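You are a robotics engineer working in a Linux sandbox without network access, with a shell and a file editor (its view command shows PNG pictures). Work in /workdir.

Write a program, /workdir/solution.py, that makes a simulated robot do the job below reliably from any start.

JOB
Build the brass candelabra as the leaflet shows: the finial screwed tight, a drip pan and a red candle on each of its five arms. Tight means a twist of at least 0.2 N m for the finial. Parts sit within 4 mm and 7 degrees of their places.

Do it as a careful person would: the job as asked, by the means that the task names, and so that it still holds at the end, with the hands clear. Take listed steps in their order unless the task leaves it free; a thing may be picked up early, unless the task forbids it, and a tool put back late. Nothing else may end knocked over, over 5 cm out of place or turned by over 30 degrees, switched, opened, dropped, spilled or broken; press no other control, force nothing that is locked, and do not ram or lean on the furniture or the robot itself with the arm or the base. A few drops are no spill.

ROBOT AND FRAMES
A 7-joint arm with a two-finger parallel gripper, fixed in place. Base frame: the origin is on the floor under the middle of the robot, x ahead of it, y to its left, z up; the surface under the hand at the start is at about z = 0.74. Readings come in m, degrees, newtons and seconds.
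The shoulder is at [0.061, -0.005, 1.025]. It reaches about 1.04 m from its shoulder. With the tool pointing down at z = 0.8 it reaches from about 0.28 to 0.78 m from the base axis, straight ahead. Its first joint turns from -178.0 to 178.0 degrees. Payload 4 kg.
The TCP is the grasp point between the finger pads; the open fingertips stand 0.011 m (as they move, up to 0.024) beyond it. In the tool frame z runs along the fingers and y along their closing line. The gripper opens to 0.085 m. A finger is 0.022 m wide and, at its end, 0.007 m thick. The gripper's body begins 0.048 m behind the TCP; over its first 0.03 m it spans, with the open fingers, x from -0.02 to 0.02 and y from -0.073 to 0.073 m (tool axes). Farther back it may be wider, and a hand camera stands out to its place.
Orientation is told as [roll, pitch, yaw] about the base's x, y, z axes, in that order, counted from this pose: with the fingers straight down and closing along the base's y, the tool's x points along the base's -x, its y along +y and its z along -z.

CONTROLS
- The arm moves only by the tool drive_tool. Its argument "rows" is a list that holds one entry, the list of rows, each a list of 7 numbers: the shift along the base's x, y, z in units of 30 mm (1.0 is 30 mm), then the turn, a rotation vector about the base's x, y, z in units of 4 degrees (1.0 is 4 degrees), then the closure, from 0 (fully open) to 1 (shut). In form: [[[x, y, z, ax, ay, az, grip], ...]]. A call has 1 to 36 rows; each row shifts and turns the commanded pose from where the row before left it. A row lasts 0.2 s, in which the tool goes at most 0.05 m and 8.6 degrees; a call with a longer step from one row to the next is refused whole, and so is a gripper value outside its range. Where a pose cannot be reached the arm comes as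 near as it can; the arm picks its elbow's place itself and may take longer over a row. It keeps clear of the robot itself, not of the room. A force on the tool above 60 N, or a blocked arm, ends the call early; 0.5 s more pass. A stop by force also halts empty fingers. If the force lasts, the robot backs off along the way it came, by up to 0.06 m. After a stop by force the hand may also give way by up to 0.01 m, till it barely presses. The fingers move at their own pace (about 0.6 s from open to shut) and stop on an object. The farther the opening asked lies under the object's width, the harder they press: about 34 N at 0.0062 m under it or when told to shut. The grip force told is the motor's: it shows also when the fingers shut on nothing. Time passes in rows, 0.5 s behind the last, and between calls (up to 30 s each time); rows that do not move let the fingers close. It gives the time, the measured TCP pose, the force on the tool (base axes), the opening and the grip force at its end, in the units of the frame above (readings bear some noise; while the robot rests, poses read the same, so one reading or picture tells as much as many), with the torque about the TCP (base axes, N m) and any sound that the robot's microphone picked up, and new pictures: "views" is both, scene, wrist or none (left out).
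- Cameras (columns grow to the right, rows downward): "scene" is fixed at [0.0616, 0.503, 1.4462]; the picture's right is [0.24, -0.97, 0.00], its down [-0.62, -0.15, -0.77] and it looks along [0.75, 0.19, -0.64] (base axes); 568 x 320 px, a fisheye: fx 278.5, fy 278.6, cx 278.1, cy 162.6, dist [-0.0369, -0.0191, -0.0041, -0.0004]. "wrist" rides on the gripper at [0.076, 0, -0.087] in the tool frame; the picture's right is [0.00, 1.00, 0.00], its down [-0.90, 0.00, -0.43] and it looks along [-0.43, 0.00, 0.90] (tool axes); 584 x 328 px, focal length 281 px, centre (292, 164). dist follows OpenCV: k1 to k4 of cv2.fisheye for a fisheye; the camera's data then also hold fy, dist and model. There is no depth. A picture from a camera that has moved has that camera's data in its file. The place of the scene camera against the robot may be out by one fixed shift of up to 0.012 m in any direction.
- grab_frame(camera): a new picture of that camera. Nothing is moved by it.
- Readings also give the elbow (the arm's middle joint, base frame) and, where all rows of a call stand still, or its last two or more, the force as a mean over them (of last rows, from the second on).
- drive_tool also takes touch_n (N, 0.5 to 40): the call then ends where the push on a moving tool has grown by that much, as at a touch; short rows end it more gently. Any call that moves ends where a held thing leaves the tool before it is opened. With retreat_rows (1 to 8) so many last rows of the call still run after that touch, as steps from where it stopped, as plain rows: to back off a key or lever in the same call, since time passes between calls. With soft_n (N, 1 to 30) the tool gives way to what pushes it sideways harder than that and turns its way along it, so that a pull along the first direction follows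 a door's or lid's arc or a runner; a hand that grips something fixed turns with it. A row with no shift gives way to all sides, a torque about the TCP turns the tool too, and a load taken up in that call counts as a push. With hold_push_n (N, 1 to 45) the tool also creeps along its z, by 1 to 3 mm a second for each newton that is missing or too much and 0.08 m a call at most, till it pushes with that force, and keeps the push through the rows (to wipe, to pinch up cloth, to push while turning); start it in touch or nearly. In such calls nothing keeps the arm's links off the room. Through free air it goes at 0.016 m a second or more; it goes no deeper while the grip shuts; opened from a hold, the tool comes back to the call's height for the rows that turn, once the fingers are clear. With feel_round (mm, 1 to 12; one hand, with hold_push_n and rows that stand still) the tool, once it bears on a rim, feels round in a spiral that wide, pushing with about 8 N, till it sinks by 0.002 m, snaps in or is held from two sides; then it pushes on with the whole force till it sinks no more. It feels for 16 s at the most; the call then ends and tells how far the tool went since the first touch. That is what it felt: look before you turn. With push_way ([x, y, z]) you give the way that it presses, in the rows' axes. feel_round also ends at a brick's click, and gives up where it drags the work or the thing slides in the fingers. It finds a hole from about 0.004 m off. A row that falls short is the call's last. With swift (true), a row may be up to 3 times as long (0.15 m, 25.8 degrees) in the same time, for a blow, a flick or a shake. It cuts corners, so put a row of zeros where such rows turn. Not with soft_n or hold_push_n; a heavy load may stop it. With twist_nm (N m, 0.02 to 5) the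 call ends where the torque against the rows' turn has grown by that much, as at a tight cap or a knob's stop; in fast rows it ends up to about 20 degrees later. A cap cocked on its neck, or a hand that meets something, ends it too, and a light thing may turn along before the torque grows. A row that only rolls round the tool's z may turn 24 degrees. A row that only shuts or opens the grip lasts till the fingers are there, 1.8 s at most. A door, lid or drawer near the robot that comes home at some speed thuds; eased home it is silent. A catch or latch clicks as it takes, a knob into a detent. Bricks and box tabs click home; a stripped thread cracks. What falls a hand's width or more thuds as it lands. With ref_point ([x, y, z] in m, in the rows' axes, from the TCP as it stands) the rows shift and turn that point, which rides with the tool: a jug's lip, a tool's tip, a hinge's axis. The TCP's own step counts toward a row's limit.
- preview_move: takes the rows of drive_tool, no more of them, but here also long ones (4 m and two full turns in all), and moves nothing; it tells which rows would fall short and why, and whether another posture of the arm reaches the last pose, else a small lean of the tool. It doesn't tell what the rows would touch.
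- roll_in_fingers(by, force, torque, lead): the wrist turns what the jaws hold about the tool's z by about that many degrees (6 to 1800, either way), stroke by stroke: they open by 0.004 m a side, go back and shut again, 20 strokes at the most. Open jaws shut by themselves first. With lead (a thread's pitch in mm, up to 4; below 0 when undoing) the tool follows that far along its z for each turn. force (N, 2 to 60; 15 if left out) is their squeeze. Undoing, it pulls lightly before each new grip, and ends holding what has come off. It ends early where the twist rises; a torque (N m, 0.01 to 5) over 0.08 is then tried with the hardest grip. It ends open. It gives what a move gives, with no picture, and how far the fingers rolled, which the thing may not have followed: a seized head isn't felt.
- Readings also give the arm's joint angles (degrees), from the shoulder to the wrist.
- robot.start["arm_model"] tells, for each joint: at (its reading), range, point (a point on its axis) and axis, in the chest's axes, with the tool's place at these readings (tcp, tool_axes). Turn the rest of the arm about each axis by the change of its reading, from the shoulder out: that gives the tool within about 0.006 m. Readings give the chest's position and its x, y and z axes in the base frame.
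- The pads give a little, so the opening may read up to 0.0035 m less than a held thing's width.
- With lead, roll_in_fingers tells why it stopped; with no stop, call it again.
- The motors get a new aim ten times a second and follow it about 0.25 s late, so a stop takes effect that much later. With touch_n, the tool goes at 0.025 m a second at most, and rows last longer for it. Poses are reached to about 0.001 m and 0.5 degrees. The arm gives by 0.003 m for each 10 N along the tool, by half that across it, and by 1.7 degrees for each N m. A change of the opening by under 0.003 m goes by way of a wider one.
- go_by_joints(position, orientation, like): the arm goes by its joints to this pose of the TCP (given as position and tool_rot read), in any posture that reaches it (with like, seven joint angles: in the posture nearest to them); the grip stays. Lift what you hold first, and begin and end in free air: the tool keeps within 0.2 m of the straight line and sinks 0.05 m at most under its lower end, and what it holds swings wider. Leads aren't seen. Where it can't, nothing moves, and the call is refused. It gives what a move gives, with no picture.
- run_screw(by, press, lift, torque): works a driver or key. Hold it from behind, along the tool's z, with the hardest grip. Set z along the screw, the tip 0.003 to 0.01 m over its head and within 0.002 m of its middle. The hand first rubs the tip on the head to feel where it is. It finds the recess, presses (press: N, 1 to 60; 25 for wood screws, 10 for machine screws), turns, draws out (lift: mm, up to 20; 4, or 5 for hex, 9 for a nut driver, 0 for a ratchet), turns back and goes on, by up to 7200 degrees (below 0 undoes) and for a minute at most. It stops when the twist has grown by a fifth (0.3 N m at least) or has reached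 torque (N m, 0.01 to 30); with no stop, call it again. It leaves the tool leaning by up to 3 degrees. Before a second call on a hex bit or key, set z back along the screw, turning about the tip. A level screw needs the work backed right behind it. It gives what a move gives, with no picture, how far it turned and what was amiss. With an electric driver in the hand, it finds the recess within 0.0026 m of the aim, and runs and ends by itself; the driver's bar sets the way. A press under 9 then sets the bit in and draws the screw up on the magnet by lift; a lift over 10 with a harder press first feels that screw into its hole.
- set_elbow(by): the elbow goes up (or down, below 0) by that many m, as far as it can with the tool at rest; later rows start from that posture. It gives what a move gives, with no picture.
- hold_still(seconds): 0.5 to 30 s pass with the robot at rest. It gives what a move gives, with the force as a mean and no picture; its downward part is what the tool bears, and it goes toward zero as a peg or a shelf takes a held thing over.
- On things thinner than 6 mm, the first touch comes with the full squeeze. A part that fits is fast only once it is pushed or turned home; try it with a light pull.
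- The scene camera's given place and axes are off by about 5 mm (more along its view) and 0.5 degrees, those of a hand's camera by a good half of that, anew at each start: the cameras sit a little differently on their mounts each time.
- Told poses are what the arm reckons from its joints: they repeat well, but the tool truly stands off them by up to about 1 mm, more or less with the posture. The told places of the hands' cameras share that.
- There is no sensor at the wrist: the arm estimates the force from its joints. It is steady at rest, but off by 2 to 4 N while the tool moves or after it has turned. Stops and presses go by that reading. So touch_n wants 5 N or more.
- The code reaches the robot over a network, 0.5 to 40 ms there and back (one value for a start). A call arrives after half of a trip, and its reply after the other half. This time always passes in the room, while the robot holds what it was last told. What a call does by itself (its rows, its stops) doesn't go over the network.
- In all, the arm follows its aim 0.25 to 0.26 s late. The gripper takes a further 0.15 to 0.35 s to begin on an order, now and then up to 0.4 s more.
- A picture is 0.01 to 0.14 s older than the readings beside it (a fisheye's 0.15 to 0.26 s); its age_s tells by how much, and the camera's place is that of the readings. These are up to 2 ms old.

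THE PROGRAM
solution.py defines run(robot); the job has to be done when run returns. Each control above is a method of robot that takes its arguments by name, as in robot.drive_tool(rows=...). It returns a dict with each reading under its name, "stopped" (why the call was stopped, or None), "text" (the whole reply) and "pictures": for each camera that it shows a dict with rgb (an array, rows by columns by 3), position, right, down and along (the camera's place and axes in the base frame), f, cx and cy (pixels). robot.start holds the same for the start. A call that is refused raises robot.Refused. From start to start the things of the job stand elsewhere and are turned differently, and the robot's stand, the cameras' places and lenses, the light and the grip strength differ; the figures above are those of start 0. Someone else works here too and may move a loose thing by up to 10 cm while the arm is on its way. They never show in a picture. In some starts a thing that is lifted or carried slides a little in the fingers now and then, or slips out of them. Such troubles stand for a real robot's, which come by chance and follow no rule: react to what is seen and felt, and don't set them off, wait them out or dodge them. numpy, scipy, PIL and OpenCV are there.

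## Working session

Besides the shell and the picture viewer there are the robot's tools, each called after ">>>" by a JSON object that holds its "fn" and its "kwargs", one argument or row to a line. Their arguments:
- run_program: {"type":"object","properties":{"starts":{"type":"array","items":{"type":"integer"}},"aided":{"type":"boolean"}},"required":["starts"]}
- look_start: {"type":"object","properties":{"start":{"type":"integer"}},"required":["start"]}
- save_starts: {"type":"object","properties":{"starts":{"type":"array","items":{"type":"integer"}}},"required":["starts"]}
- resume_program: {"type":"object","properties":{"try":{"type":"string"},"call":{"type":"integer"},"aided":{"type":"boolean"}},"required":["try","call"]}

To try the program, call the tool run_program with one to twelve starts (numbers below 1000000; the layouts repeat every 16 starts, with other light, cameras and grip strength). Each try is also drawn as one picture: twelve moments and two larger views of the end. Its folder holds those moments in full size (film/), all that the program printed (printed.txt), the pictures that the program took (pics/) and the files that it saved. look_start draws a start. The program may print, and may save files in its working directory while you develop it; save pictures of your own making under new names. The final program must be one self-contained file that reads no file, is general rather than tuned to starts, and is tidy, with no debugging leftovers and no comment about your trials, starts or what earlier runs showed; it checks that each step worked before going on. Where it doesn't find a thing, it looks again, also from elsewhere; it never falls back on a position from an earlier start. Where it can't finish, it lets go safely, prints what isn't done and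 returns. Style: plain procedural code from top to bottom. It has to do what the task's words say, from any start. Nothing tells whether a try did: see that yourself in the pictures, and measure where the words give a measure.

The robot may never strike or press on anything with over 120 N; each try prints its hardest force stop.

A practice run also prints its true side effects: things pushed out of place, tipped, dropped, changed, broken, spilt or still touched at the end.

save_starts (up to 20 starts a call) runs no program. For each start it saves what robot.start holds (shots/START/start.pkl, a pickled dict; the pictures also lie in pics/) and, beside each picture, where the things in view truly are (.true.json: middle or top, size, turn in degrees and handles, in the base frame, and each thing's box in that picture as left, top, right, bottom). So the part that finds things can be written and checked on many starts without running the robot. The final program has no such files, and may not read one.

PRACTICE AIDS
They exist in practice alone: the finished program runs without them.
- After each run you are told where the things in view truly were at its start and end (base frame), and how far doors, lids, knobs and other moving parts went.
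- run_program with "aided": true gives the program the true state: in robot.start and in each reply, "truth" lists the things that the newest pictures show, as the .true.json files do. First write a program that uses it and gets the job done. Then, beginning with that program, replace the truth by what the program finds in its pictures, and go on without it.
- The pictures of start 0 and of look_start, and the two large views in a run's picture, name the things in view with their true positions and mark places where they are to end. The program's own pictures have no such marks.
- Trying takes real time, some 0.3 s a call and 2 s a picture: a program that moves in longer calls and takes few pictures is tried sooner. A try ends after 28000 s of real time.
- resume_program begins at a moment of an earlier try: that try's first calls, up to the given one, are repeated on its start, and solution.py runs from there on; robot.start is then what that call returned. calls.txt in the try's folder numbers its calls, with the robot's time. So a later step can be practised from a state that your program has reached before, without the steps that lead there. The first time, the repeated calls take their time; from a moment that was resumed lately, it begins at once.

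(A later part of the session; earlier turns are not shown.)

```bash
cd /workdir && cat src/p6_grip.py
```

```text
# ---------------------------------------------------------------- gripping

# width, height of the fingers' lowest corner, height of the hold, and the leans of the hand that will do;
# for an arm this is the grip on its cup
GRIPS = dict(foot=(0.008, 0.155, 0.17, (25, 15)), thick=(0.0416, 0.009, 0.018, (25,)),
             hub=(0.0616, 0.004, 0.012, (25, 20)), cover=(0.0516, 0.0015, 0.006, (15, 20, 25)),
             slim=(0.0256, 0.018, 0.029, (20, 10, 30)), finial=(0.0264, 0.003, 0.009, (0,)),
             pan=(0.055, 0.0015, 0.007, (25, 20, 30)), candle=(0.0174, 0.062, 0.076, (5, 10, 15, 20, 25)),
             arm=(0.0266, 0.014, 0.023, (25, 10)))
PLAY = 0.015  # how much wider than a part the fingers open
ROOT_LEAN, ROOT_WIDTH, ROOT_HOLD = 50, 0.0119, np.array([0.003, 0, 0.006])  # the grip on an arm's root block
TUBE_WIDTH = 0.0095  # of an arm's tube between the pads, with its bend


def tcp_for(corner, R, width):
    """Where the TCP is when the lowest corner of the fingers is at this point."""
    return corner + R @ (0.011, 0, -fingertip(width))


def grip_pose(kind, t, heading, lean):
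    """The pose of the tool that holds an upright part with its axis in the middle of the pads."""
    width, low, hold, _ = GRIPS[kind]
    slope, up = math.tan(math.radians(lean)) + 1e-6, hold - low
    ahead = (min(up / slope, 0.022 / math.cos(math.radians(lean)) - up * slope) - up * slope) / 2
    R = hand(heading, lean)
    return tcp_for(t + spin(heading) @ (-ahead, 0, low), R, width), R


def root_grip_pose(arm):
    R = arm["R"] @ hand(0, ROOT_LEAN)
    return tcp_for(arm["t"] + arm["R"] @ (0.005, 0, 0.002), R, ROOT_WIDTH), R


def best_grip(kind, t, things, leans=None):
    """The heading and lean that leave the hand most room round a part at t, and that room."""
    maps, cloud, best = margins(things), hand_skin(GRIPS[kind][0] + PLAY), (-np.inf, 0, 0, -1)
    for rank, lean in enumerate(leans or GRIPS[kind][3]):
        for heading in bearing(t) + np.arange(-150, 151, 10):
            p, R = grip_pose(kind, t, heading, lean)
            comfort = min(ease(p, R), ease(p + UP * (0.13 if kind == "candle" else 0.11), R))
            if comfort > 0:
                room = room_for(cloud @ R.T + p, maps)
                score = 1000 * room + min(comfort, 25) / 8 - abs(wrapped(heading - bearing(t))) / 50 - rank
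                best = max(best, (score + 20 * (room > 0), heading, lean, room))
    return best[1:]


def plan_pick(part, things, leans=None):
    heading, lean, room = best_grip(part["kind"], part["t"], things, leans)
    return heading, lean, room if room_for(body(part) + UP * 0.045, margins(things)[:1]) else 0


def confirm(part, give=FLAT):
    """Looks at a part from close by and takes over its place."""
    view = look()
    watch(view)
    seen = refitted(part, [view], give, 8)
    if W["stale"] or seen["share"] < 0.4:
        W["stale"] = True
        raise Trouble(f"things are no longer as they were round the {part['kind']}")
    part.update(seen)
    return view


def close_on(part, p, R, width, pivot, way=UP):
    """Comes in along way round the part and grips it at pivot, a point in its own axes."""
    go(p + way * 0.03, R)
    blocked = feel_to(p, R) > 0.003
    if not blocked:
        if np.linalg.norm(W["p"] - p) > 0.001:
            go(p, R)
        set_opening(0)
    if blocked or not width - 0.007 < W["opening"] < width + 0.003:
        W["stale"] = True
        set_opening(max(width + PLAY, W["opening"] + 0.005))
        go(p + way * 0.1, R, 0.02)
        raise Trouble(f"the fingers did not get hold of the {part['kind']}")
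    aside = (part["t"] + part["R"] @ pivot - W["p"]) @ W["R"][:, 1]
    hold = W["R"].T @ part["R"], (part["t"] - W["p"]) @ W["R"] - (0, aside, 0)
    part.update(state="held", hold=hold, pivot=pivot, hidden=(0, 0), purpose="mount")
    note(W["reply"])


def pick(part, leans=None):
    """Takes up a part that stands upright."""
    kind = part["kind"]
    width, _, hold, _ = GRIPS[kind]
    heading, lean, _ = plan_pick(part, others(part), leans)
    p, R = grip_pose(kind, part["t"], heading, lean)
    travel(p + UP * 0.075, R, width + PLAY, False)
    view = confirm(part)
    if kind == "hub":
        turn_to_sockets(part, [view])
        part.update(refitted(part, [view], (5, 5, 0, 0, 0, 5)))
    close_on(part, *grip_pose(kind, part["t"], heading, lean), width, UP * hold)
    rise(0.035, 0.012)


def pick_arm(arm):
    """Takes an arm by its root block, levels it so that its peg is free, and draws it out of the rack."""
    p, R = root_grip_pose(arm)
    travel(p + UP * 0.07, R, 0.034, True)
    confirm(arm, (5, 5, 0.2, 0, 0.2, 3))
    close_on(arm, *root_grip_pose(arm), ROOT_WIDTH, ROOT_HOLD)
    peg = ARM_PEG.mean(0)
    p, R = pose_for(arm, spin(heading_of(arm["R"][:, 0]), 0.5), peg, arm["t"] + arm["R"] @ peg)
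    go(p + UP * 0.002, R)
    rise(0.026, 0.004)


def pose_for(part, R, point, target):
    """The pose of the tool that turns the held part to R and brings this point of it to target."""
    tool = R @ part["hold"][0].T
    return target - R @ point - tool @ part["hold"][1], tool


def upright(part, heading, axis=UP):
    """The held part's axes when it is set along axis and the hand faces heading."""
    R = spin(heading - facing(W["R"])) @ part["R"]
    across = np.cross(R[:, 2], axis)
    return turned(unit(across) * math.radians(angle_between(R[:, 2], axis))) @ R


def lean_for(hold):
    """The lean of the hand at which a part so held is upright."""
    return math.degrees(math.atan2(hold[0][0, 2], -hold[0][2, 2]))


def release(part, state, width=None):
    part["state"] = state
    set_opening(width or W["opening"] + PLAY)


def shifted_holds(part, view, pivot):
    """The likeliest poses of a held part that has turned and slid between the pads."""
    axes, guesses = W["R"], []
    shifts = np.mgrid[-15:16, 0:1, -15:16].reshape(3, -1).T / 1000 @ axes.T
    for pitch in range(-99, 100, 3) if part["kind"] == "arm" else range(-40, 41, 4):
        turn = turned(axes[:, 1] * math.radians(pitch))
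        R, t = turn @ part["R"], pivot + turn @ (part["t"] - pivot)
        points, _, normal, _ = [e[::2] for e in sketch(dict(part, R=R, t=t), view)]
        score, count = sharpness(view, project(view, (t + shifts)[:, None] + points @ R.T), normal)
        score = score / np.maximum(count, 0.6 * len(points)) - 2 * np.linalg.norm(shifts, axis=1)
        guesses.append((score.max() - min(abs(pitch), 40) / 1000, dict(part, R=R, t=t + shifts[score.argmax()])))
    return [refitted(guess, [view], (2, 0.3, 2, 0.2, 3, 0.2), 0, axes=axes, pivot=pivot)
            for _, guess in sorted(guesses, key=lambda guess: -guess[0])[:5]]


def study_hold(part, view):
    """Finds in the view how the part sits in the fingers; returns the view with the part masked out."""
    axes, kind = W["R"], part["kind"]
    pivot = part["t"] + part["R"] @ part["pivot"]
    length = match(part, view, 1.5)["count"] * (0.5 if kind == "arm" else 1)
    if part["purpose"] != "mount":
        unmoved = refitted(part, [view], (1.5, 0.3, 1.5, 2, 2, 2), 3, axes=axes, pivot=pivot)
    else:
        unmoved = refitted(part, [view], (1, 1, 0.1, 1, 1, 1) if kind in ("arm", "candle") else FLAT, 3, pivot=pivot)
    best = max([unmoved] + shifted_holds(part, view, pivot), key=lambda guess: 0.12 * (guess is unmoved) +
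               guess["share"] * min(1.0, match(guess, view, 1.5)["count"] / length))
    part.update(R=best["R"], t=best["t"], share=best["share"], hold=(axes.T @ best["R"], (best["t"] - W["p"]) @ axes))
    return without([part], view)


def show(part, p, R, back=0.0, aside=0.0, flipped=None):
    """Holds the part a little before its place, so that one picture has both, and sees how it sits in the fingers."""
    travel(p + spin(facing(R)) @ (-back, aside, 0), R, None, flipped)
    view = study_hold(part, look())
    watch(view)
    return view


# ---------------------------------------------------------------- setting things right

# the tilt from which a part rocks back onto its base, and the height from which it may be let go
STEADY = dict(foot=(5, 0.002), thick=(17, 0.003), slim=(17, 0.003), finial=(22, 0.004), candle=(5, 0.002),
              hub=(68, 0.02), cover=(74, 0.02), pan=(74, 0.02), arm=(-1, 0.002))


def free_place(cloud, poses, later=()):
    """The spot, axes and wrist posture with which points over the table have most room and the tool takes its poses.

    The later poses are for the wrist's usual posture.
    """
    things = [part for part in parts() if part["state"] != "held"]
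    maps, cells = margins(things), map_cells()[::10, ::10].reshape(-1, 3)
    reach = gap(cells, W["shoulder"])
    worth = 10 * np.minimum(room_below(heights(things), -0.01)[cell_of(cells)], 0.075) - 0.4 * gap(cells, W["p"])
    worth -= 9 * ((reach < 0.38) | (reach > 0.65)) + sum(0.5 * (gap(cells, foot["t"]) < 0.21) for foot in parts("foot"))
    options = []
    for k, heading, flipped in itertools.product(np.argsort(-worth)[:120], range(0, 360, 15), (False, True)):
        turn = spin(heading)
        comfort = min(ease(cells[k] + turn @ p + UP * up, turn @ R, flipped) for p, R in poses for up in (0, 0.1))
        if comfort > 0:
            comfort = min([comfort] + [ease(cells[k] + turn @ p, turn @ R) for p, R in later])
            room = room_for(cloud @ turn.T + cells[k], maps)
            score = worth[k] + 20 * room + min(comfort, 20) / 100 + (comfort > 0) - 0.1 * (flipped != W["flipped"])
            if room > 0:
                options.append((score, cells[k], turn, flipped))
    if not options:
        raise Trouble("there is no free place on the table")
    return max(options, key=lambda option: option[0])[1:]


def standing_turn(kind, hold, cloud):
    """The tool's axes (heading 0) in which a part so held stands most nearly upright, or None if it would fall over."""
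    exact, points = lean_for(hold), skin(kind) @ hold[0].T + hold[1]
    for lean in sorted([np.clip(exact, -45, 85), *range(-45, 86, 5)], key=lambda lean: abs(wrapped(lean - exact))):
        if abs(wrapped(lean - exact)) > STEADY[kind][0]:
            return None
        R = hand(0, lean)
        if (points @ R[2]).min() - lowest(cloud, R) < STEADY[kind][1]:
            return R


def lowest(cloud, R):
    """How far under the TCP the hand reaches, with a margin that grows with the distance."""
    return (cloud @ R[2] - 0.05 * abs(cloud[:, 2])).min()


def resting_pose(part):
    """The tool's pose over a spot (heading 0) that stands the held part there or, failing that, lays it flat."""
    cloud, points = hand_skin(W["opening"]), skin(part["kind"]) @ part["hold"][0].T + part["hold"][1]
    R = standing_turn(part["kind"], part["hold"], cloud)
    if R is None:
        turns = [turned((a, 0, 0)) @ hand(0, lean) for lean in range(-30, 61, 5) for a in np.arange(-0.6, 0.7, 0.1)]
        R = min(turns, key=lambda R: np.ptp(points @ R[2]) + max((points @ R[2]).min() - lowest(cloud, R), 0) * 3 +
                0.01 * np.linalg.norm(R - hand(0, 15)))
    middle = R @ points.mean(0)
    return -np.r_[middle[:2], min((points @ R[2]).min(), lowest(cloud, R))], R


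def put_down(part):
    """Stands or lays the held part on a free spot away from the candelabra."""
    kind = part["kind"]
    part["purpose"] = "put down"
    p, R = resting_pose(part)
    axis = R @ part["hold"][0][:, 2]
    lying = abs(axis[2]) < 0.7 and kind not in ("hub", "cover", "pan")
    later = [(UP * 0.015, hand(heading_of(axis), -30))] if lying else []
    cloud = np.vstack([hand_skin(W["opening"] + PLAY), skin(kind) @ part["hold"][0].T + part["hold"][1]])[::2] @ R.T + p
    spot, turn, flipped = free_place(cloud, [(p, R)], later)
    show(part, spot + turn @ p + UP * 0.04, turn @ R, flipped=flipped)
    p, R = resting_pose(part)
    p, R = spot + turn @ p, turn @ R
    go(p + UP * 0.015, R)
    feel_to(p, pushes=(8, 10))
    release(part, "loose")
    rise(0.08, 0.02)
    if angle_between(part["R"][:, 2], UP) < 5 and kind != "arm":
        part["t"], part["R"] = np.r_[part["t"][:2], W["table"]], spin(heading_of(part["R"][:, 0]))
    else:
        look_for(part)


def sag_of(arm):
    """By how many degrees the arm has swung down in the fingers that hold its root."""
    along = hand(0, ROOT_LEAN) @ arm["hold"][0][:, 0]
    return -heading_of(along[::2])


def level_arm(arm):
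    """Rolls the low end of an arm that has swung down on a free stretch of the table, which turns it back up."""
    sags = np.arange(-1, min(sag_of(arm) + 12, 90), 2)
    bodies = [(skin("arm") - arm["pivot"]) @ spin(0, sag).T for sag in sags]
    high = np.array([-points[:, 2].min() for points in bodies])
    way = np.c_[np.cumsum(high) * math.radians(2) - 0.09, 0 * high, high]
    R = hand(0, ROOT_LEAN)
    tcps = way - R @ (arm["hold"][1] + arm["hold"][0] @ arm["pivot"])
    cloud = np.vstack([points[::3] + w for points, w in zip(bodies[::4], way[::4])] +
                      [hand_skin(ROOT_WIDTH)[::3] @ R.T + p for p in tcps[::12]])
    spot, turn, flipped = free_place(cloud, [(tcps[0], R), (tcps[-1], R)])
    tcps, R = spot + tcps @ turn.T, turn @ R
    travel(tcps[-1] + UP * 0.015, R, None, flipped)
    drive([(p, R) for p in tcps[::-1]] + [(tcps[0], R)] * 2, touch_n=25)
    level = R.T @ turn
    arm["hold"] = level, arm["hold"][1] + (arm["hold"][0] - level) @ arm["pivot"]
    rise(0.03, 0.015)


def handles(part):
    """Where a part can be gripped across an axis: axes with their z along it, the point, the width and a worth."""
    kind = part["kind"]
    holds = dict(candle=(0.076, 0.06, 0.04, 0.02), pan=(0.007, 0.004)).get(kind, (GRIPS[kind][2],))
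    found = [(np.eye(3), SHAPES[kind]["centre"] + UP * hold, GRIPS[kind][0], -i) for i, hold in enumerate(holds)]
    for i in (2, 4, 5, 7, 9) if kind == "arm" else ():
        slope = heading_of((ARM_TUBE[i + 1] - ARM_TUBE[i - 1])[::2])
        found.append((spin(0, 90 - slope), ARM_TUBE[i], TUBE_WIDTH, -3 - abs(i - 7) / 2))
    return found


def grips_across(part, axes, pivot, width, worth):
    """Grips across a handle. Those from which the part can be mounted or stood up again are worth more."""
    pads = [(0, 0.009), (0, 0.006), (0, 0.003), (0.007, 0.003), (-0.007, 0.003)]  # aside, and back from the tips
    axes, closed, found = part["R"] @ axes, hand_skin(width)[::2], []
    for turn, lean in itertools.product(heading_of(axes[2]) + np.arange(0, 360, 15), range(-180, 180, 6)):
        R = axes @ hand(turn, lean)
        for j, (aside, back) in enumerate(pads) if R[2, 2] < -0.3 and abs(R[2, 1]) < 0.55 else ():
            p = part["t"] + part["R"] @ pivot - R @ (aside, 0, fingertip(width) - back)
            if part["kind"] == "arm":
                stands = width > TUBE_WIDTH and -36 <= lean <= 66
            else:
                stands = standing_turn(part["kind"], (R.T @ part["R"], (part["t"] - p) @ R), closed) is not None
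            found.append(dict(p=p, R=R, pivot=pivot, width=width, purpose="put down",
                              worth=worth + 8 * stands - min(j, 3) / 2 - abs(lean - 20) / 100))
    return found


def root_grips(arm):
    """Grips on the root of a fallen arm that still stands on edge, in which it sags more or less."""
    found = []
    for sag in range(0, 61, 5) if abs(arm["R"][2, 1]) < 0.55 and socket_ready() else ():
        level = arm["R"] @ spin(0, -sag)
        p, R = root_grip_pose(dict(R=level, t=arm["t"] + (arm["R"] - level) @ ROOT_HOLD))
        found.append(dict(p=p, R=R, pivot=ROOT_HOLD, width=ROOT_WIDTH, purpose="mount", worth=16 - sag / 10))
    return found


def odd_grips(part):
    """Grips of a part in any pose that the arm can reach with the hand off the table, the best first."""
    floor, points, found = W["table"] + cv2.dilate(W["clutter"], disc(0.002)), body(part), []
    sets = [grips_across(part, *handle) for handle in handles(part)] + [root_grips(part)] * (part["kind"] == "arm")
    for grips in filter(None, sets):
        width = grips[0]["width"]
        cloud = np.vstack([hand_skin(width)[::2], hand_skin(min(width + PLAY, WIDEST))[::2]])
        for grip in grips:
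            p, R = grip["p"], grip["R"]
            comfort, flipped = max((min(ease(p, R, f), ease(p + UP * 0.1, R, f), 20) - 5 * f, f) for f in (False, True))
            x, y, z = ((points - p) @ R).T
            wider = (abs(x) < 0.012) & (z < fingertip(width) + 0.001) & (abs(abs(y) - width / 2 - 0.0115) < 0.01)
            placed = cloud @ R.T + p
            above = (placed[:, 2] - 0.05 * abs(cloud[:, 2]) > floor[cell_of(placed)]).all()
            if comfort > 0 and above and not wider.any():
                found.append(dict(grip, flipped=flipped, worth=grip["worth"] + comfort / 10 - 5 * abs(R[2, 1])))
    return sorted(found, key=lambda grip: -grip["worth"])


def plan_odd_grip(part):
    """The best of the odd grips, with a way in and out that is clear of the other parts; None if there is none."""
    own, near = cKDTree(body(part)), cKDTree(np.vstack([body(other) for other in others(part)]))
    floor, maps, free_grips = W["table"] + W["clutter"], margins(others(part))[:1], []
    for grip in odd_grips(part):
        if any(grip["worth"] + 5 < other["worth"] for other in free_grips):
            break
        p, R = grip["p"], grip["R"]
        points = hand_skin(min(grip["width"] + PLAY, WIDEST)) @ R.T + p
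        ways = [UP, -R[:, 2]] + [unit(unit((p - foot["t"]) * [1, 1, 0]) + 0.25 * UP) for foot in parts("foot")]
        for rank, way in enumerate(ways) if near.query(points, distance_upper_bound=0.005)[0].min() > 0.004 else ():
            swept = np.vstack([points + way * s for s in np.arange(0, 0.101, 0.0125)])
            carried = np.vstack([body(part) + way * s for s in np.arange(0.0125, 0.101, 0.0125)])
            room = near.query(swept, distance_upper_bound=0.012)[0].min(initial=0.012)
            if (room > 0.004 and own.query(swept, distance_upper_bound=0.003)[0].min() > 0.003 and
                    (swept[:, 2] > floor[cell_of(swept)]).all() and ease(p + way * 0.1, R, grip["flipped"]) > 0 and
                    room_for(np.vstack([points, body(part)]) + way * 0.1, maps)):
                snag = near.query(carried, distance_upper_bound=0.003)[0].min() < 0.003
                free_grips.append(dict(grip, way=way, worth=grip["worth"] + 400 * room - rank / 2 - 6 * snag))
    return max(free_grips, key=lambda grip: grip["worth"], default=None)


def pushes_for(part, near, floor):
    """Shifts along the table that leave the part more room and in easier reach, with their gain."""
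    points, middle = body(part), part["t"] + part["R"] @ middle_of(part["kind"])
    shifts = np.array([np.zeros(3)] + [spin(a)[:, 0] * far for a in range(0, 360, 15) for far in (0.03, 0.05, 0.08)])
    worth = np.minimum(room_below(heights(others(part)), -0.01)[cell_of(middle + shifts)], 0.07)
    worth -= np.maximum(abs(gap(middle + shifts, W["shoulder"]) - 0.51) - 0.13, 0)
    tight, found = min(near.query(points)[0].min(), 0.003), []
    for shift, gain in zip(shifts, worth - worth[0]):
        swept = np.vstack([points + shift * s for s in (0.25, 0.5, 0.75, 1)])
        if gain > 0.005 and (swept[:, 2] > floor[cell_of(swept)] - 0.004).mean() > 0.99 and \
                near.query(swept, distance_upper_bound=0.004)[0].min() >= tight:
            found.append((gain, shift))
    return found


def plan_push(part):
    """A way for the shut fingers to push the part into the open: their pose, their shift, and their way in and out."""
    cloud, middle = hand_skin(0)[::2], part["t"] + part["R"] @ middle_of(part["kind"])
    near, maps = cKDTree(np.vstack([body(other) for other in others(part)])), margins(others(part))[:1]
    floor = W["table"] + cv2.dilate(W["clutter"], disc(0.002))
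    own, options = cv2.erode(cv2.dilate(heights([part]), disc(0.006)), disc(0.004)), []
    for (gain, shift), turn, lean, behind in itertools.product(
            pushes_for(part, near, floor), range(-120, 121, 20), (0, 20, 40, 55), np.arange(-0.003, 0.08, 0.006)):
        R = hand(bearing(middle) + turn, lean)
        p = tcp_for(middle - unit(shift) * behind, R, 0)
        points = cloud[cloud[:, 2] > -0.03] @ R.T + p
        lift = (np.maximum(own, floor)[cell_of(points)] - points[:, 2]).max() + 0.002
        bite = max((own[cell_of(points + shift * s)] - points[:, 2] - lift).max() for s in (0.2, 0.4, 0.6))
        comfort = min(ease(p + UP * up + shift * s, R) for up, s in ((lift, 0), (lift, 1), (lift + 0.1, 0)))
        if bite > 0.003 and comfort > 0:
            worth = gain + 4 * min(bite, 0.012) + min(comfort, 15) / 2000 - 0.3 * behind
            options.append((worth, p + UP * lift, R, shift))
    for _, p, R, shift in sorted(options, key=lambda option: -option[0]):
        for way in (UP, unit(UP - 2 * R[:, 2])):
            steps = np.linspace(0, 1, 6)[:, None]
            path = p + np.vstack([shift * steps, way * 0.1 * steps, shift + way * 0.1 * steps])
            swept = (cloud @ R.T + path[:, None]).reshape(-1, 3)
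            if (swept[:, 2] > floor[cell_of(swept)]).all() and room_for(cloud @ R.T + p + way * 0.1, maps) and \
                    near.query(swept, distance_upper_bound=0.006)[0].min() > 0.005:
                return p, R, shift, way


def find_odd_grip(part):
    """An odd grip on the part. Where there is none, the part is pushed into the open and looked at again."""
    grip = plan_odd_grip(part)
    if grip:
        return grip
    push = plan_push(part)
    W["stale"] = W["stuck"] = push is None
    if push:
        p, R, shift, way = push
        travel(p + way * 0.1, R, 0, False)
        if feel_to(p, pushes=(8, 10)) < 0.003:
            feel_to(p + shift, pushes=(8, 10))
        moved = (W["p"] - p) * [1, 1, 0]
        feel_to(W["p"] + way * 0.1, pushes=(10, 14))
        look_for(part, moved)
    raise Trouble(f"there was no room to grip the {part['kind']}")


def pick_oddly(part, grip):
    """Takes up a part that has fallen, or that stands where the usual grip has no room."""
    p, R, way = grip["p"], grip["R"], grip["way"]
    travel(p + way * 0.1, R, grip["width"] + PLAY, grip["flipped"])
    watch(look())
    if W["stale"]:
        raise Trouble(f"things are no longer as they were round the {part['kind']}")
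    close_on(part, p, R, grip["width"], grip["pivot"], way)
    part["purpose"] = grip["purpose"]
    feel_to(p + way * 0.1, pushes=(10, 14))
```

```bash
cd /workdir && cat src/p4_move.py
```

```text
# ---------------------------------------------------------------- moving

UPPER_ARM, FOREARM, HAND_LENGTH = 0.4208, 0.3143, 0.31
WIDEST = 0.085


class Trouble(Exception):
    """A step did not go as it should; it may be tried again."""


def hand(heading, lean=0.0):
    """The tool's axes with its camera side towards heading and the fingers leaning that way."""
    return spin(heading - 180, lean) @ TOOL_DOWN


def facing(R):
    return heading_of(R[:, 1]) + 90


def bearing(p):
    return heading_of(p - W["shoulder"])


def joints_for(p, R, flipped=False):
    """Joint angles for a pose, with the elbow up and the wrist bent down or flipped; None if out of reach."""
    wrist = p - HAND_LENGTH * R[:, 2] - W["shoulder"]
    cosine = (wrist @ wrist - UPPER_ARM ** 2 - FOREARM ** 2) / (2 * UPPER_ARM * FOREARM)
    if abs(cosine) >= 1:
        return None
    elbow = math.acos(cosine)
    lift = math.atan2(gap(wrist, (0, 0)), wrist[2])
    lift -= math.atan2(FOREARM * math.sin(elbow), UPPER_ARM + FOREARM * cosine)
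    M = spin(heading_of(wrist), math.degrees(lift + elbow)).T @ R
    swivel, twist = heading_of(M[:, 2]), heading_of(M[2] * [-1, 1, 1])
    bend = angle_between(M[:, 2], UP) * (-1 if flipped else 1)
    return np.array([heading_of(wrist), math.degrees(lift), 0, math.degrees(elbow),
                     wrapped(180 * flipped - swivel), bend, wrapped(180 * flipped + 180 - twist)])


def pose_at(q):
    """The tool's pose at these joint angles."""
    upper = spin(q[0], q[1])
    fore = upper @ spin(-q[2], q[3])
    R = fore @ spin(-q[4], q[5]) @ spin(180 - q[6])
    return W["shoulder"] + UPPER_ARM * upper[:, 2] + FOREARM * fore[:, 2] + HAND_LENGTH * R[:, 2], R


def ease(p, R, flipped=False):
    """How many degrees the joints keep from awkward angles at a pose; below 0 it should not be used."""
    q = joints_for(p, R, flipped)
    if q is None:
        return -90
    return min(q[3] - 20, 140 - q[3], (150 if flipped else 115) - abs(q[4]), abs(q[5]) - 14, 111 - abs(q[5]),
               160 - abs(q[6]))


def note(reply):
    """Takes in the readings of a reply; a held part rides with the tool, unless it has left it."""
    W["reply"], W["p"], W["opening"] = reply, np.array(reply["position"]), reply["grip_width"]
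    W["R"] = Rotation.from_euler("xyz", reply["tool_rot"], degrees=True).as_matrix() @ TOOL_DOWN
    for part in parts(state="held"):
        part["R"], part["t"] = W["R"] @ part["hold"][0], W["p"] + W["R"] @ part["hold"][1]
        if W["closure"] == 1 and (W["opening"] < 0.003 or "left the tool" in (reply["stopped"] or "")):
            forget(part)
            W["aim"] = W["p"], W["R"]
            raise Trouble(f"the {part['kind']} slipped out of the fingers")
    return reply


def forget(part):
    """Gives up knowing where a part is, so that it is searched for."""
    W["parts"] = others(part)
    W["dropped"].add(part["kind"])
    W["stale"] = True


def drive(poses, **options):
    """Sends the tool through poses that lie a row apart; tells whether it got to the last."""
    rows, (p, R) = [], W["aim"]
    for next_p, next_R in poses:
        turn = Rotation.from_matrix(next_R @ R.T).as_rotvec(degrees=True)
        rows.append([float(x) for x in (*(next_p - p) / 0.03, *turn / 4, W["closure"])])
        p, R = next_p, next_R
    for start in range(0, len(rows), 36):
        stopped = note(W["robot"].drive_tool(rows=[rows[start:start + 36]], **options))["stopped"]
        if stopped:
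            break
    if not stopped and np.linalg.norm(W["p"] - p) > 0.002:
        note(W["robot"].hold_still(seconds=0.6))
    miss, twist = W["p"] - p, Rotation.from_matrix(W["R"] @ R.T).as_rotvec()
    arrived = not stopped and np.linalg.norm(miss) < 0.0035 and np.linalg.norm(twist) < 0.04
    if arrived:
        W["aim"] = p + 0.3 * miss, turned(0.3 * twist) @ R
    elif stopped and "row's line" in stopped:
        W["aim"] = min(between(W["aim"], (p, R), 0.0002), key=lambda pose: np.linalg.norm(pose[0] - W["p"]))
    else:
        W["aim"] = W["p"], W["R"]
    return arrived


def between(start, end, step=0.04, turn=7.0):
    """Poses a row apart on the straight way from start to end."""
    (p, R), (end_p, end_R) = start, end
    twist = Rotation.from_matrix(end_R @ R.T).as_rotvec()
    count = math.ceil(max(np.linalg.norm(end_p - p) / step, math.degrees(np.linalg.norm(twist)) / turn, 1))
    return [(p + (end_p - p) * s, turned(twist * s) @ R) for s in np.arange(1, count + 1) / count]


def go(p, R=None, step=0.04, **options):
    return drive(between(W["aim"], (p, W["aim"][1] if R is None else R), step), **options)


def rise(by, step=0.04):
    return go(W["aim"][0] + UP * by, step=step)


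def set_opening(width):
    W["closure"] = float(np.clip(1 - width / WIDEST, 0, 1))
    drive([W["aim"]] * 3)


def feel_to(p, R=None, step=0.02, pushes=(9, 13, 16, 16, 16)):
    """Moves on gently until p or a touch, and returns how far short it stays.

    The force reading wavers, so a stop only counts when a firmer push gets no farther.
    """
    way = unit(p - W["p"])
    for push in pushes:
        before = W["p"]
        go(p, R, step, touch_n=push)
        if not W["reply"]["stopped"] or push == pushes[-1] and (W["p"] - before) @ way < 0.0015:
            break
    return (p - W["p"]) @ way


def settle(p, R):
    """Comes down to a pose until it is met closely, since very small moves are not followed."""
    for _ in range(5):
        drive(between(W["aim"], (p + UP * 0.004, R)) + [(p, R)] * 2)
        if gap(W["p"], p) < 0.0003:
            break


def look():
    """A new view from the wrist camera."""
    note(W["robot"].drive_tool(rows=[[[0] * 6 + [W["closure"]]]], views="wrist"))
    return make_view(W["reply"]["pictures"]["wrist"], W["p"], W["R"], W["opening"])


def hand_skin(opening):
    """Points all over the hand, its cameras and the wrist, in the tool's axes."""
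    y, z = opening / 2, fingertip(opening)
    finger = [block((-0.011, y, z - 0.038), (0.011, y + 0.008, z)),
              block((-0.014, y, z - 0.04), (0.014, y + 0.016, z - 0.026)),
              block((-0.02, y, -0.05), (0.02, min(y + 0.04, 0.074), z - 0.038)),
              block((-0.021, 0, -0.09), (0.021, 0.064 + 0.11 * opening, -0.048))]
    around = np.array([spin(a)[:, 0] for a in range(0, 360, 10)])
    wrist = [around * (0.04 if back < 0.19 else 0.048) - UP * back for back in np.arange(0.092, 0.33, 0.008)]
    fittings = [block((0.04, -0.021, -0.124), (0.103, 0.021, -0.072)),
                block((-0.057, -0.019, -0.122), (-0.03, 0.019, -0.08)),
                block((0.02, -0.05, -0.18), (0.082, 0.05, -0.143))]
    return np.vstack(finger + [points * [1, -1, 1] for points in finger] + wrist + fittings)


def heights(things):
    """The top of these parts and of the clutter, over each cell of the map."""
    top = W["table"] + np.where(W["clutter"] > 0, W["clutter"], -1)
    for part in things:
        points = body(part)
        np.maximum.at(top, cell_of(points), points[:, 2])
    return np.float32(top)


def margins(things):
    """Height maps of these parts and the clutter, widened by growing margins."""
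    top = heights(things)
    return [(margin, cv2.dilate(top, disc(margin)) + 0.002) for margin in (0.004, 0.008, 0.012, 0.018)]


def room_for(points, maps):
    """The widest margin that these points keep, also on their way up."""
    cells = cell_of(points)
    return max([0] + [margin for margin, top in maps if (points[:, 2] > top[cells]).all()])


def room_below(top, level):
    """The distance from each cell to the nearest thing that is higher than level."""
    return cv2.distanceTransform(np.uint8(top <= W["table"] + level), cv2.DIST_L2, 5) * MAP_STEP


def swung_way(p, R, swing):
    """Poses along the line to a pose, on which the hand's heading changes by swing."""
    start, start_R = W["aim"]
    tilt = Rotation.from_matrix((spin(swing) @ start_R).T @ R).as_rotvec()
    count = math.ceil(max(gap(p, start) / 0.04, abs(swing) / 6.5, math.degrees(np.linalg.norm(tilt)) / 4, 1))
    return [(start + (p - start) * s, spin(swing * s) @ start_R @ turned(tilt * s))
            for s in np.linspace(0, 1, count + 1)]


def winds_up(way):
    """Whether the last joint would have to pass its end on this way."""
    angles = [q for q in (joints_for(p, R, W["flipped"]) for p, R in way) if q is not None]
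    return any(abs(b[6] - a[6]) > 250 and abs(a[5]) > 20 for a, b in zip(angles, angles[1:]))


def travel(p, R, opening=None, flipped=None):
    """Goes up, over all that stands in the way, and down to a pose."""
    if opening is not None:
        W["closure"] = float(np.clip(1 - opening / WIDEST, 0, 1))
    if flipped is not None and flipped != W["flipped"]:
        flip_wrist(flipped)
    start, start_R = W["aim"]
    cloud = np.vstack([hand_skin(WIDEST)[::3]] + [(body(q) - W["p"]) @ W["R"] for q in parts(state="held")])
    top = cv2.dilate(heights([q for q in parts() if q["state"] != "held"]), disc(0.036))
    top = np.maximum(top, W["table"] + 0.1)
    swing = wrapped(facing(R) - bearing(p)) - wrapped(facing(start_R) - bearing(start))
    swing += wrapped(bearing(p) - bearing(start))
    way = min(swung_way(p, R, swing), swung_way(p, R, swing - math.copysign(360, swing)), key=winds_up)
    need = np.array([(top[cell_of(cloud @ B.T + q)] - cloud @ B[2]).max() + 0.018 for q, B in way])
    need = np.maximum(need, [q[2] for q, _ in way])
    level = np.minimum(np.maximum.accumulate(need), np.maximum.accumulate(need[::-1])[::-1])
    way = [W["aim"]] + [(np.r_[q[:2], z], B) for (q, B), z in zip(way, level)]
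    poses = [pose for a, b in zip(way, way[1:]) for pose in between(a, b, 0.045, 8.2)]
    arrived, like = drive(poses), joints_for(*way[-1], W["flipped"])
    if arrived and like is not None:
        lift_elbow(W["shoulder"][2] + UPPER_ARM * math.cos(math.radians(like[1])))
    if not arrived or like is not None and abs(like - W["reply"]["joint angles"]).max() > 70:
        regain(*way[-1])
    if not go(p, R) and np.linalg.norm(W["p"] - p) > 0.006:
        raise Trouble("the way down was blocked")


def lift_elbow(height):
    """Brings the elbow back up if it has drifted to the side."""
    lack = height - W["reply"]["elbow"][2]
    if lack > 0.025:
        try:
            note(W["robot"].set_elbow(by=float(lack)))
        except W["robot"].Refused:
            return
        W["aim"] = W["p"], W["R"]


def by_joints(p, R, like):
    """Goes to a pose in the posture of these joint angles; tells whether the robot found a way."""
    if like is None:
        return False
    angles = Rotation.from_matrix(R @ TOOL_DOWN).as_euler("xyz", degrees=True)
    try:
        note(W["robot"].go_by_joints(position=p.tolist(), orientation=angles.tolist(), like=like.tolist()))
    except W["robot"].Refused:
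        return False
    W["aim"], W["flipped"] = (W["p"], W["R"]), W["reply"]["joint angles"][5] < 0
    return W["flipped"] == (like[5] < 0)


def unwind(flipped):
    """Raises the arm and straightens its wrist, so that the joints can turn back to the middle of their ranges."""
    q = np.array(W["reply"]["joint angles"], float)
    raised = np.array([q[0], 12, q[2], 100, q[4], math.copysign(12, q[5]), q[6]])
    centred = np.array([bearing(W["p"]), 12, 0, 100, 0, -12 if flipped else 12, 0])
    for like in ((q + raised) / 2, raised, (raised + centred) / 2, centred):
        by_joints(*pose_at(like), like)


def regain(p, R):
    """Brings the arm back into its planned posture, well above everything, and then to the pose."""
    if W["reply"]["stopped"] and "robot's body" not in W["reply"]["stopped"]:
        raise Trouble("the way was blocked")
    flipped, high = W["flipped"], np.r_[p[:2], max(p[2], 1.06)]
    while joints_for(high, R, flipped) is None and high[2] > p[2]:
        high[2] -= 0.01
    go(np.r_[W["p"][:2], max(high[2], W["p"][2])])
    like = joints_for(high, R, flipped)
    if like is not None and not by_joints(high, R, like):
        unwind(flipped)
        halfway = (like + W["reply"]["joint angles"]) / 2
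        by_joints(*pose_at(halfway), halfway)
        by_joints(high, R, like)
    go(p, R)


def flip_wrist(flipped):
    """Changes between the two postures of the wrist, high over the near edge of the table."""
    for heading, reach, height in ((48, 0.53, 0.06), (60, 0.56, 0.1), (40, 0.5, 0.12), (75, 0.55, 0.06)):
        spot = W["shoulder"] + spin(75)[:, 0] * reach + UP * height
        travel(spot, hand(heading, 46 if W["flipped"] else 30))
        turns = [hand(heading, lean) for lean in ((46, 56) if flipped else (30, 20, 10))]
        if any(by_joints(spot, R, joints_for(spot, R, flipped)) for R in turns):
            return
    raise Trouble("the wrist cannot be turned over")


def viewpoint(target, heading, lean, distance):
    """The pose from which the camera has the target in the middle of its picture."""
    R = hand(heading, lean)
    return target - R @ (W["lens"] + distance * W["sight"]), R
```

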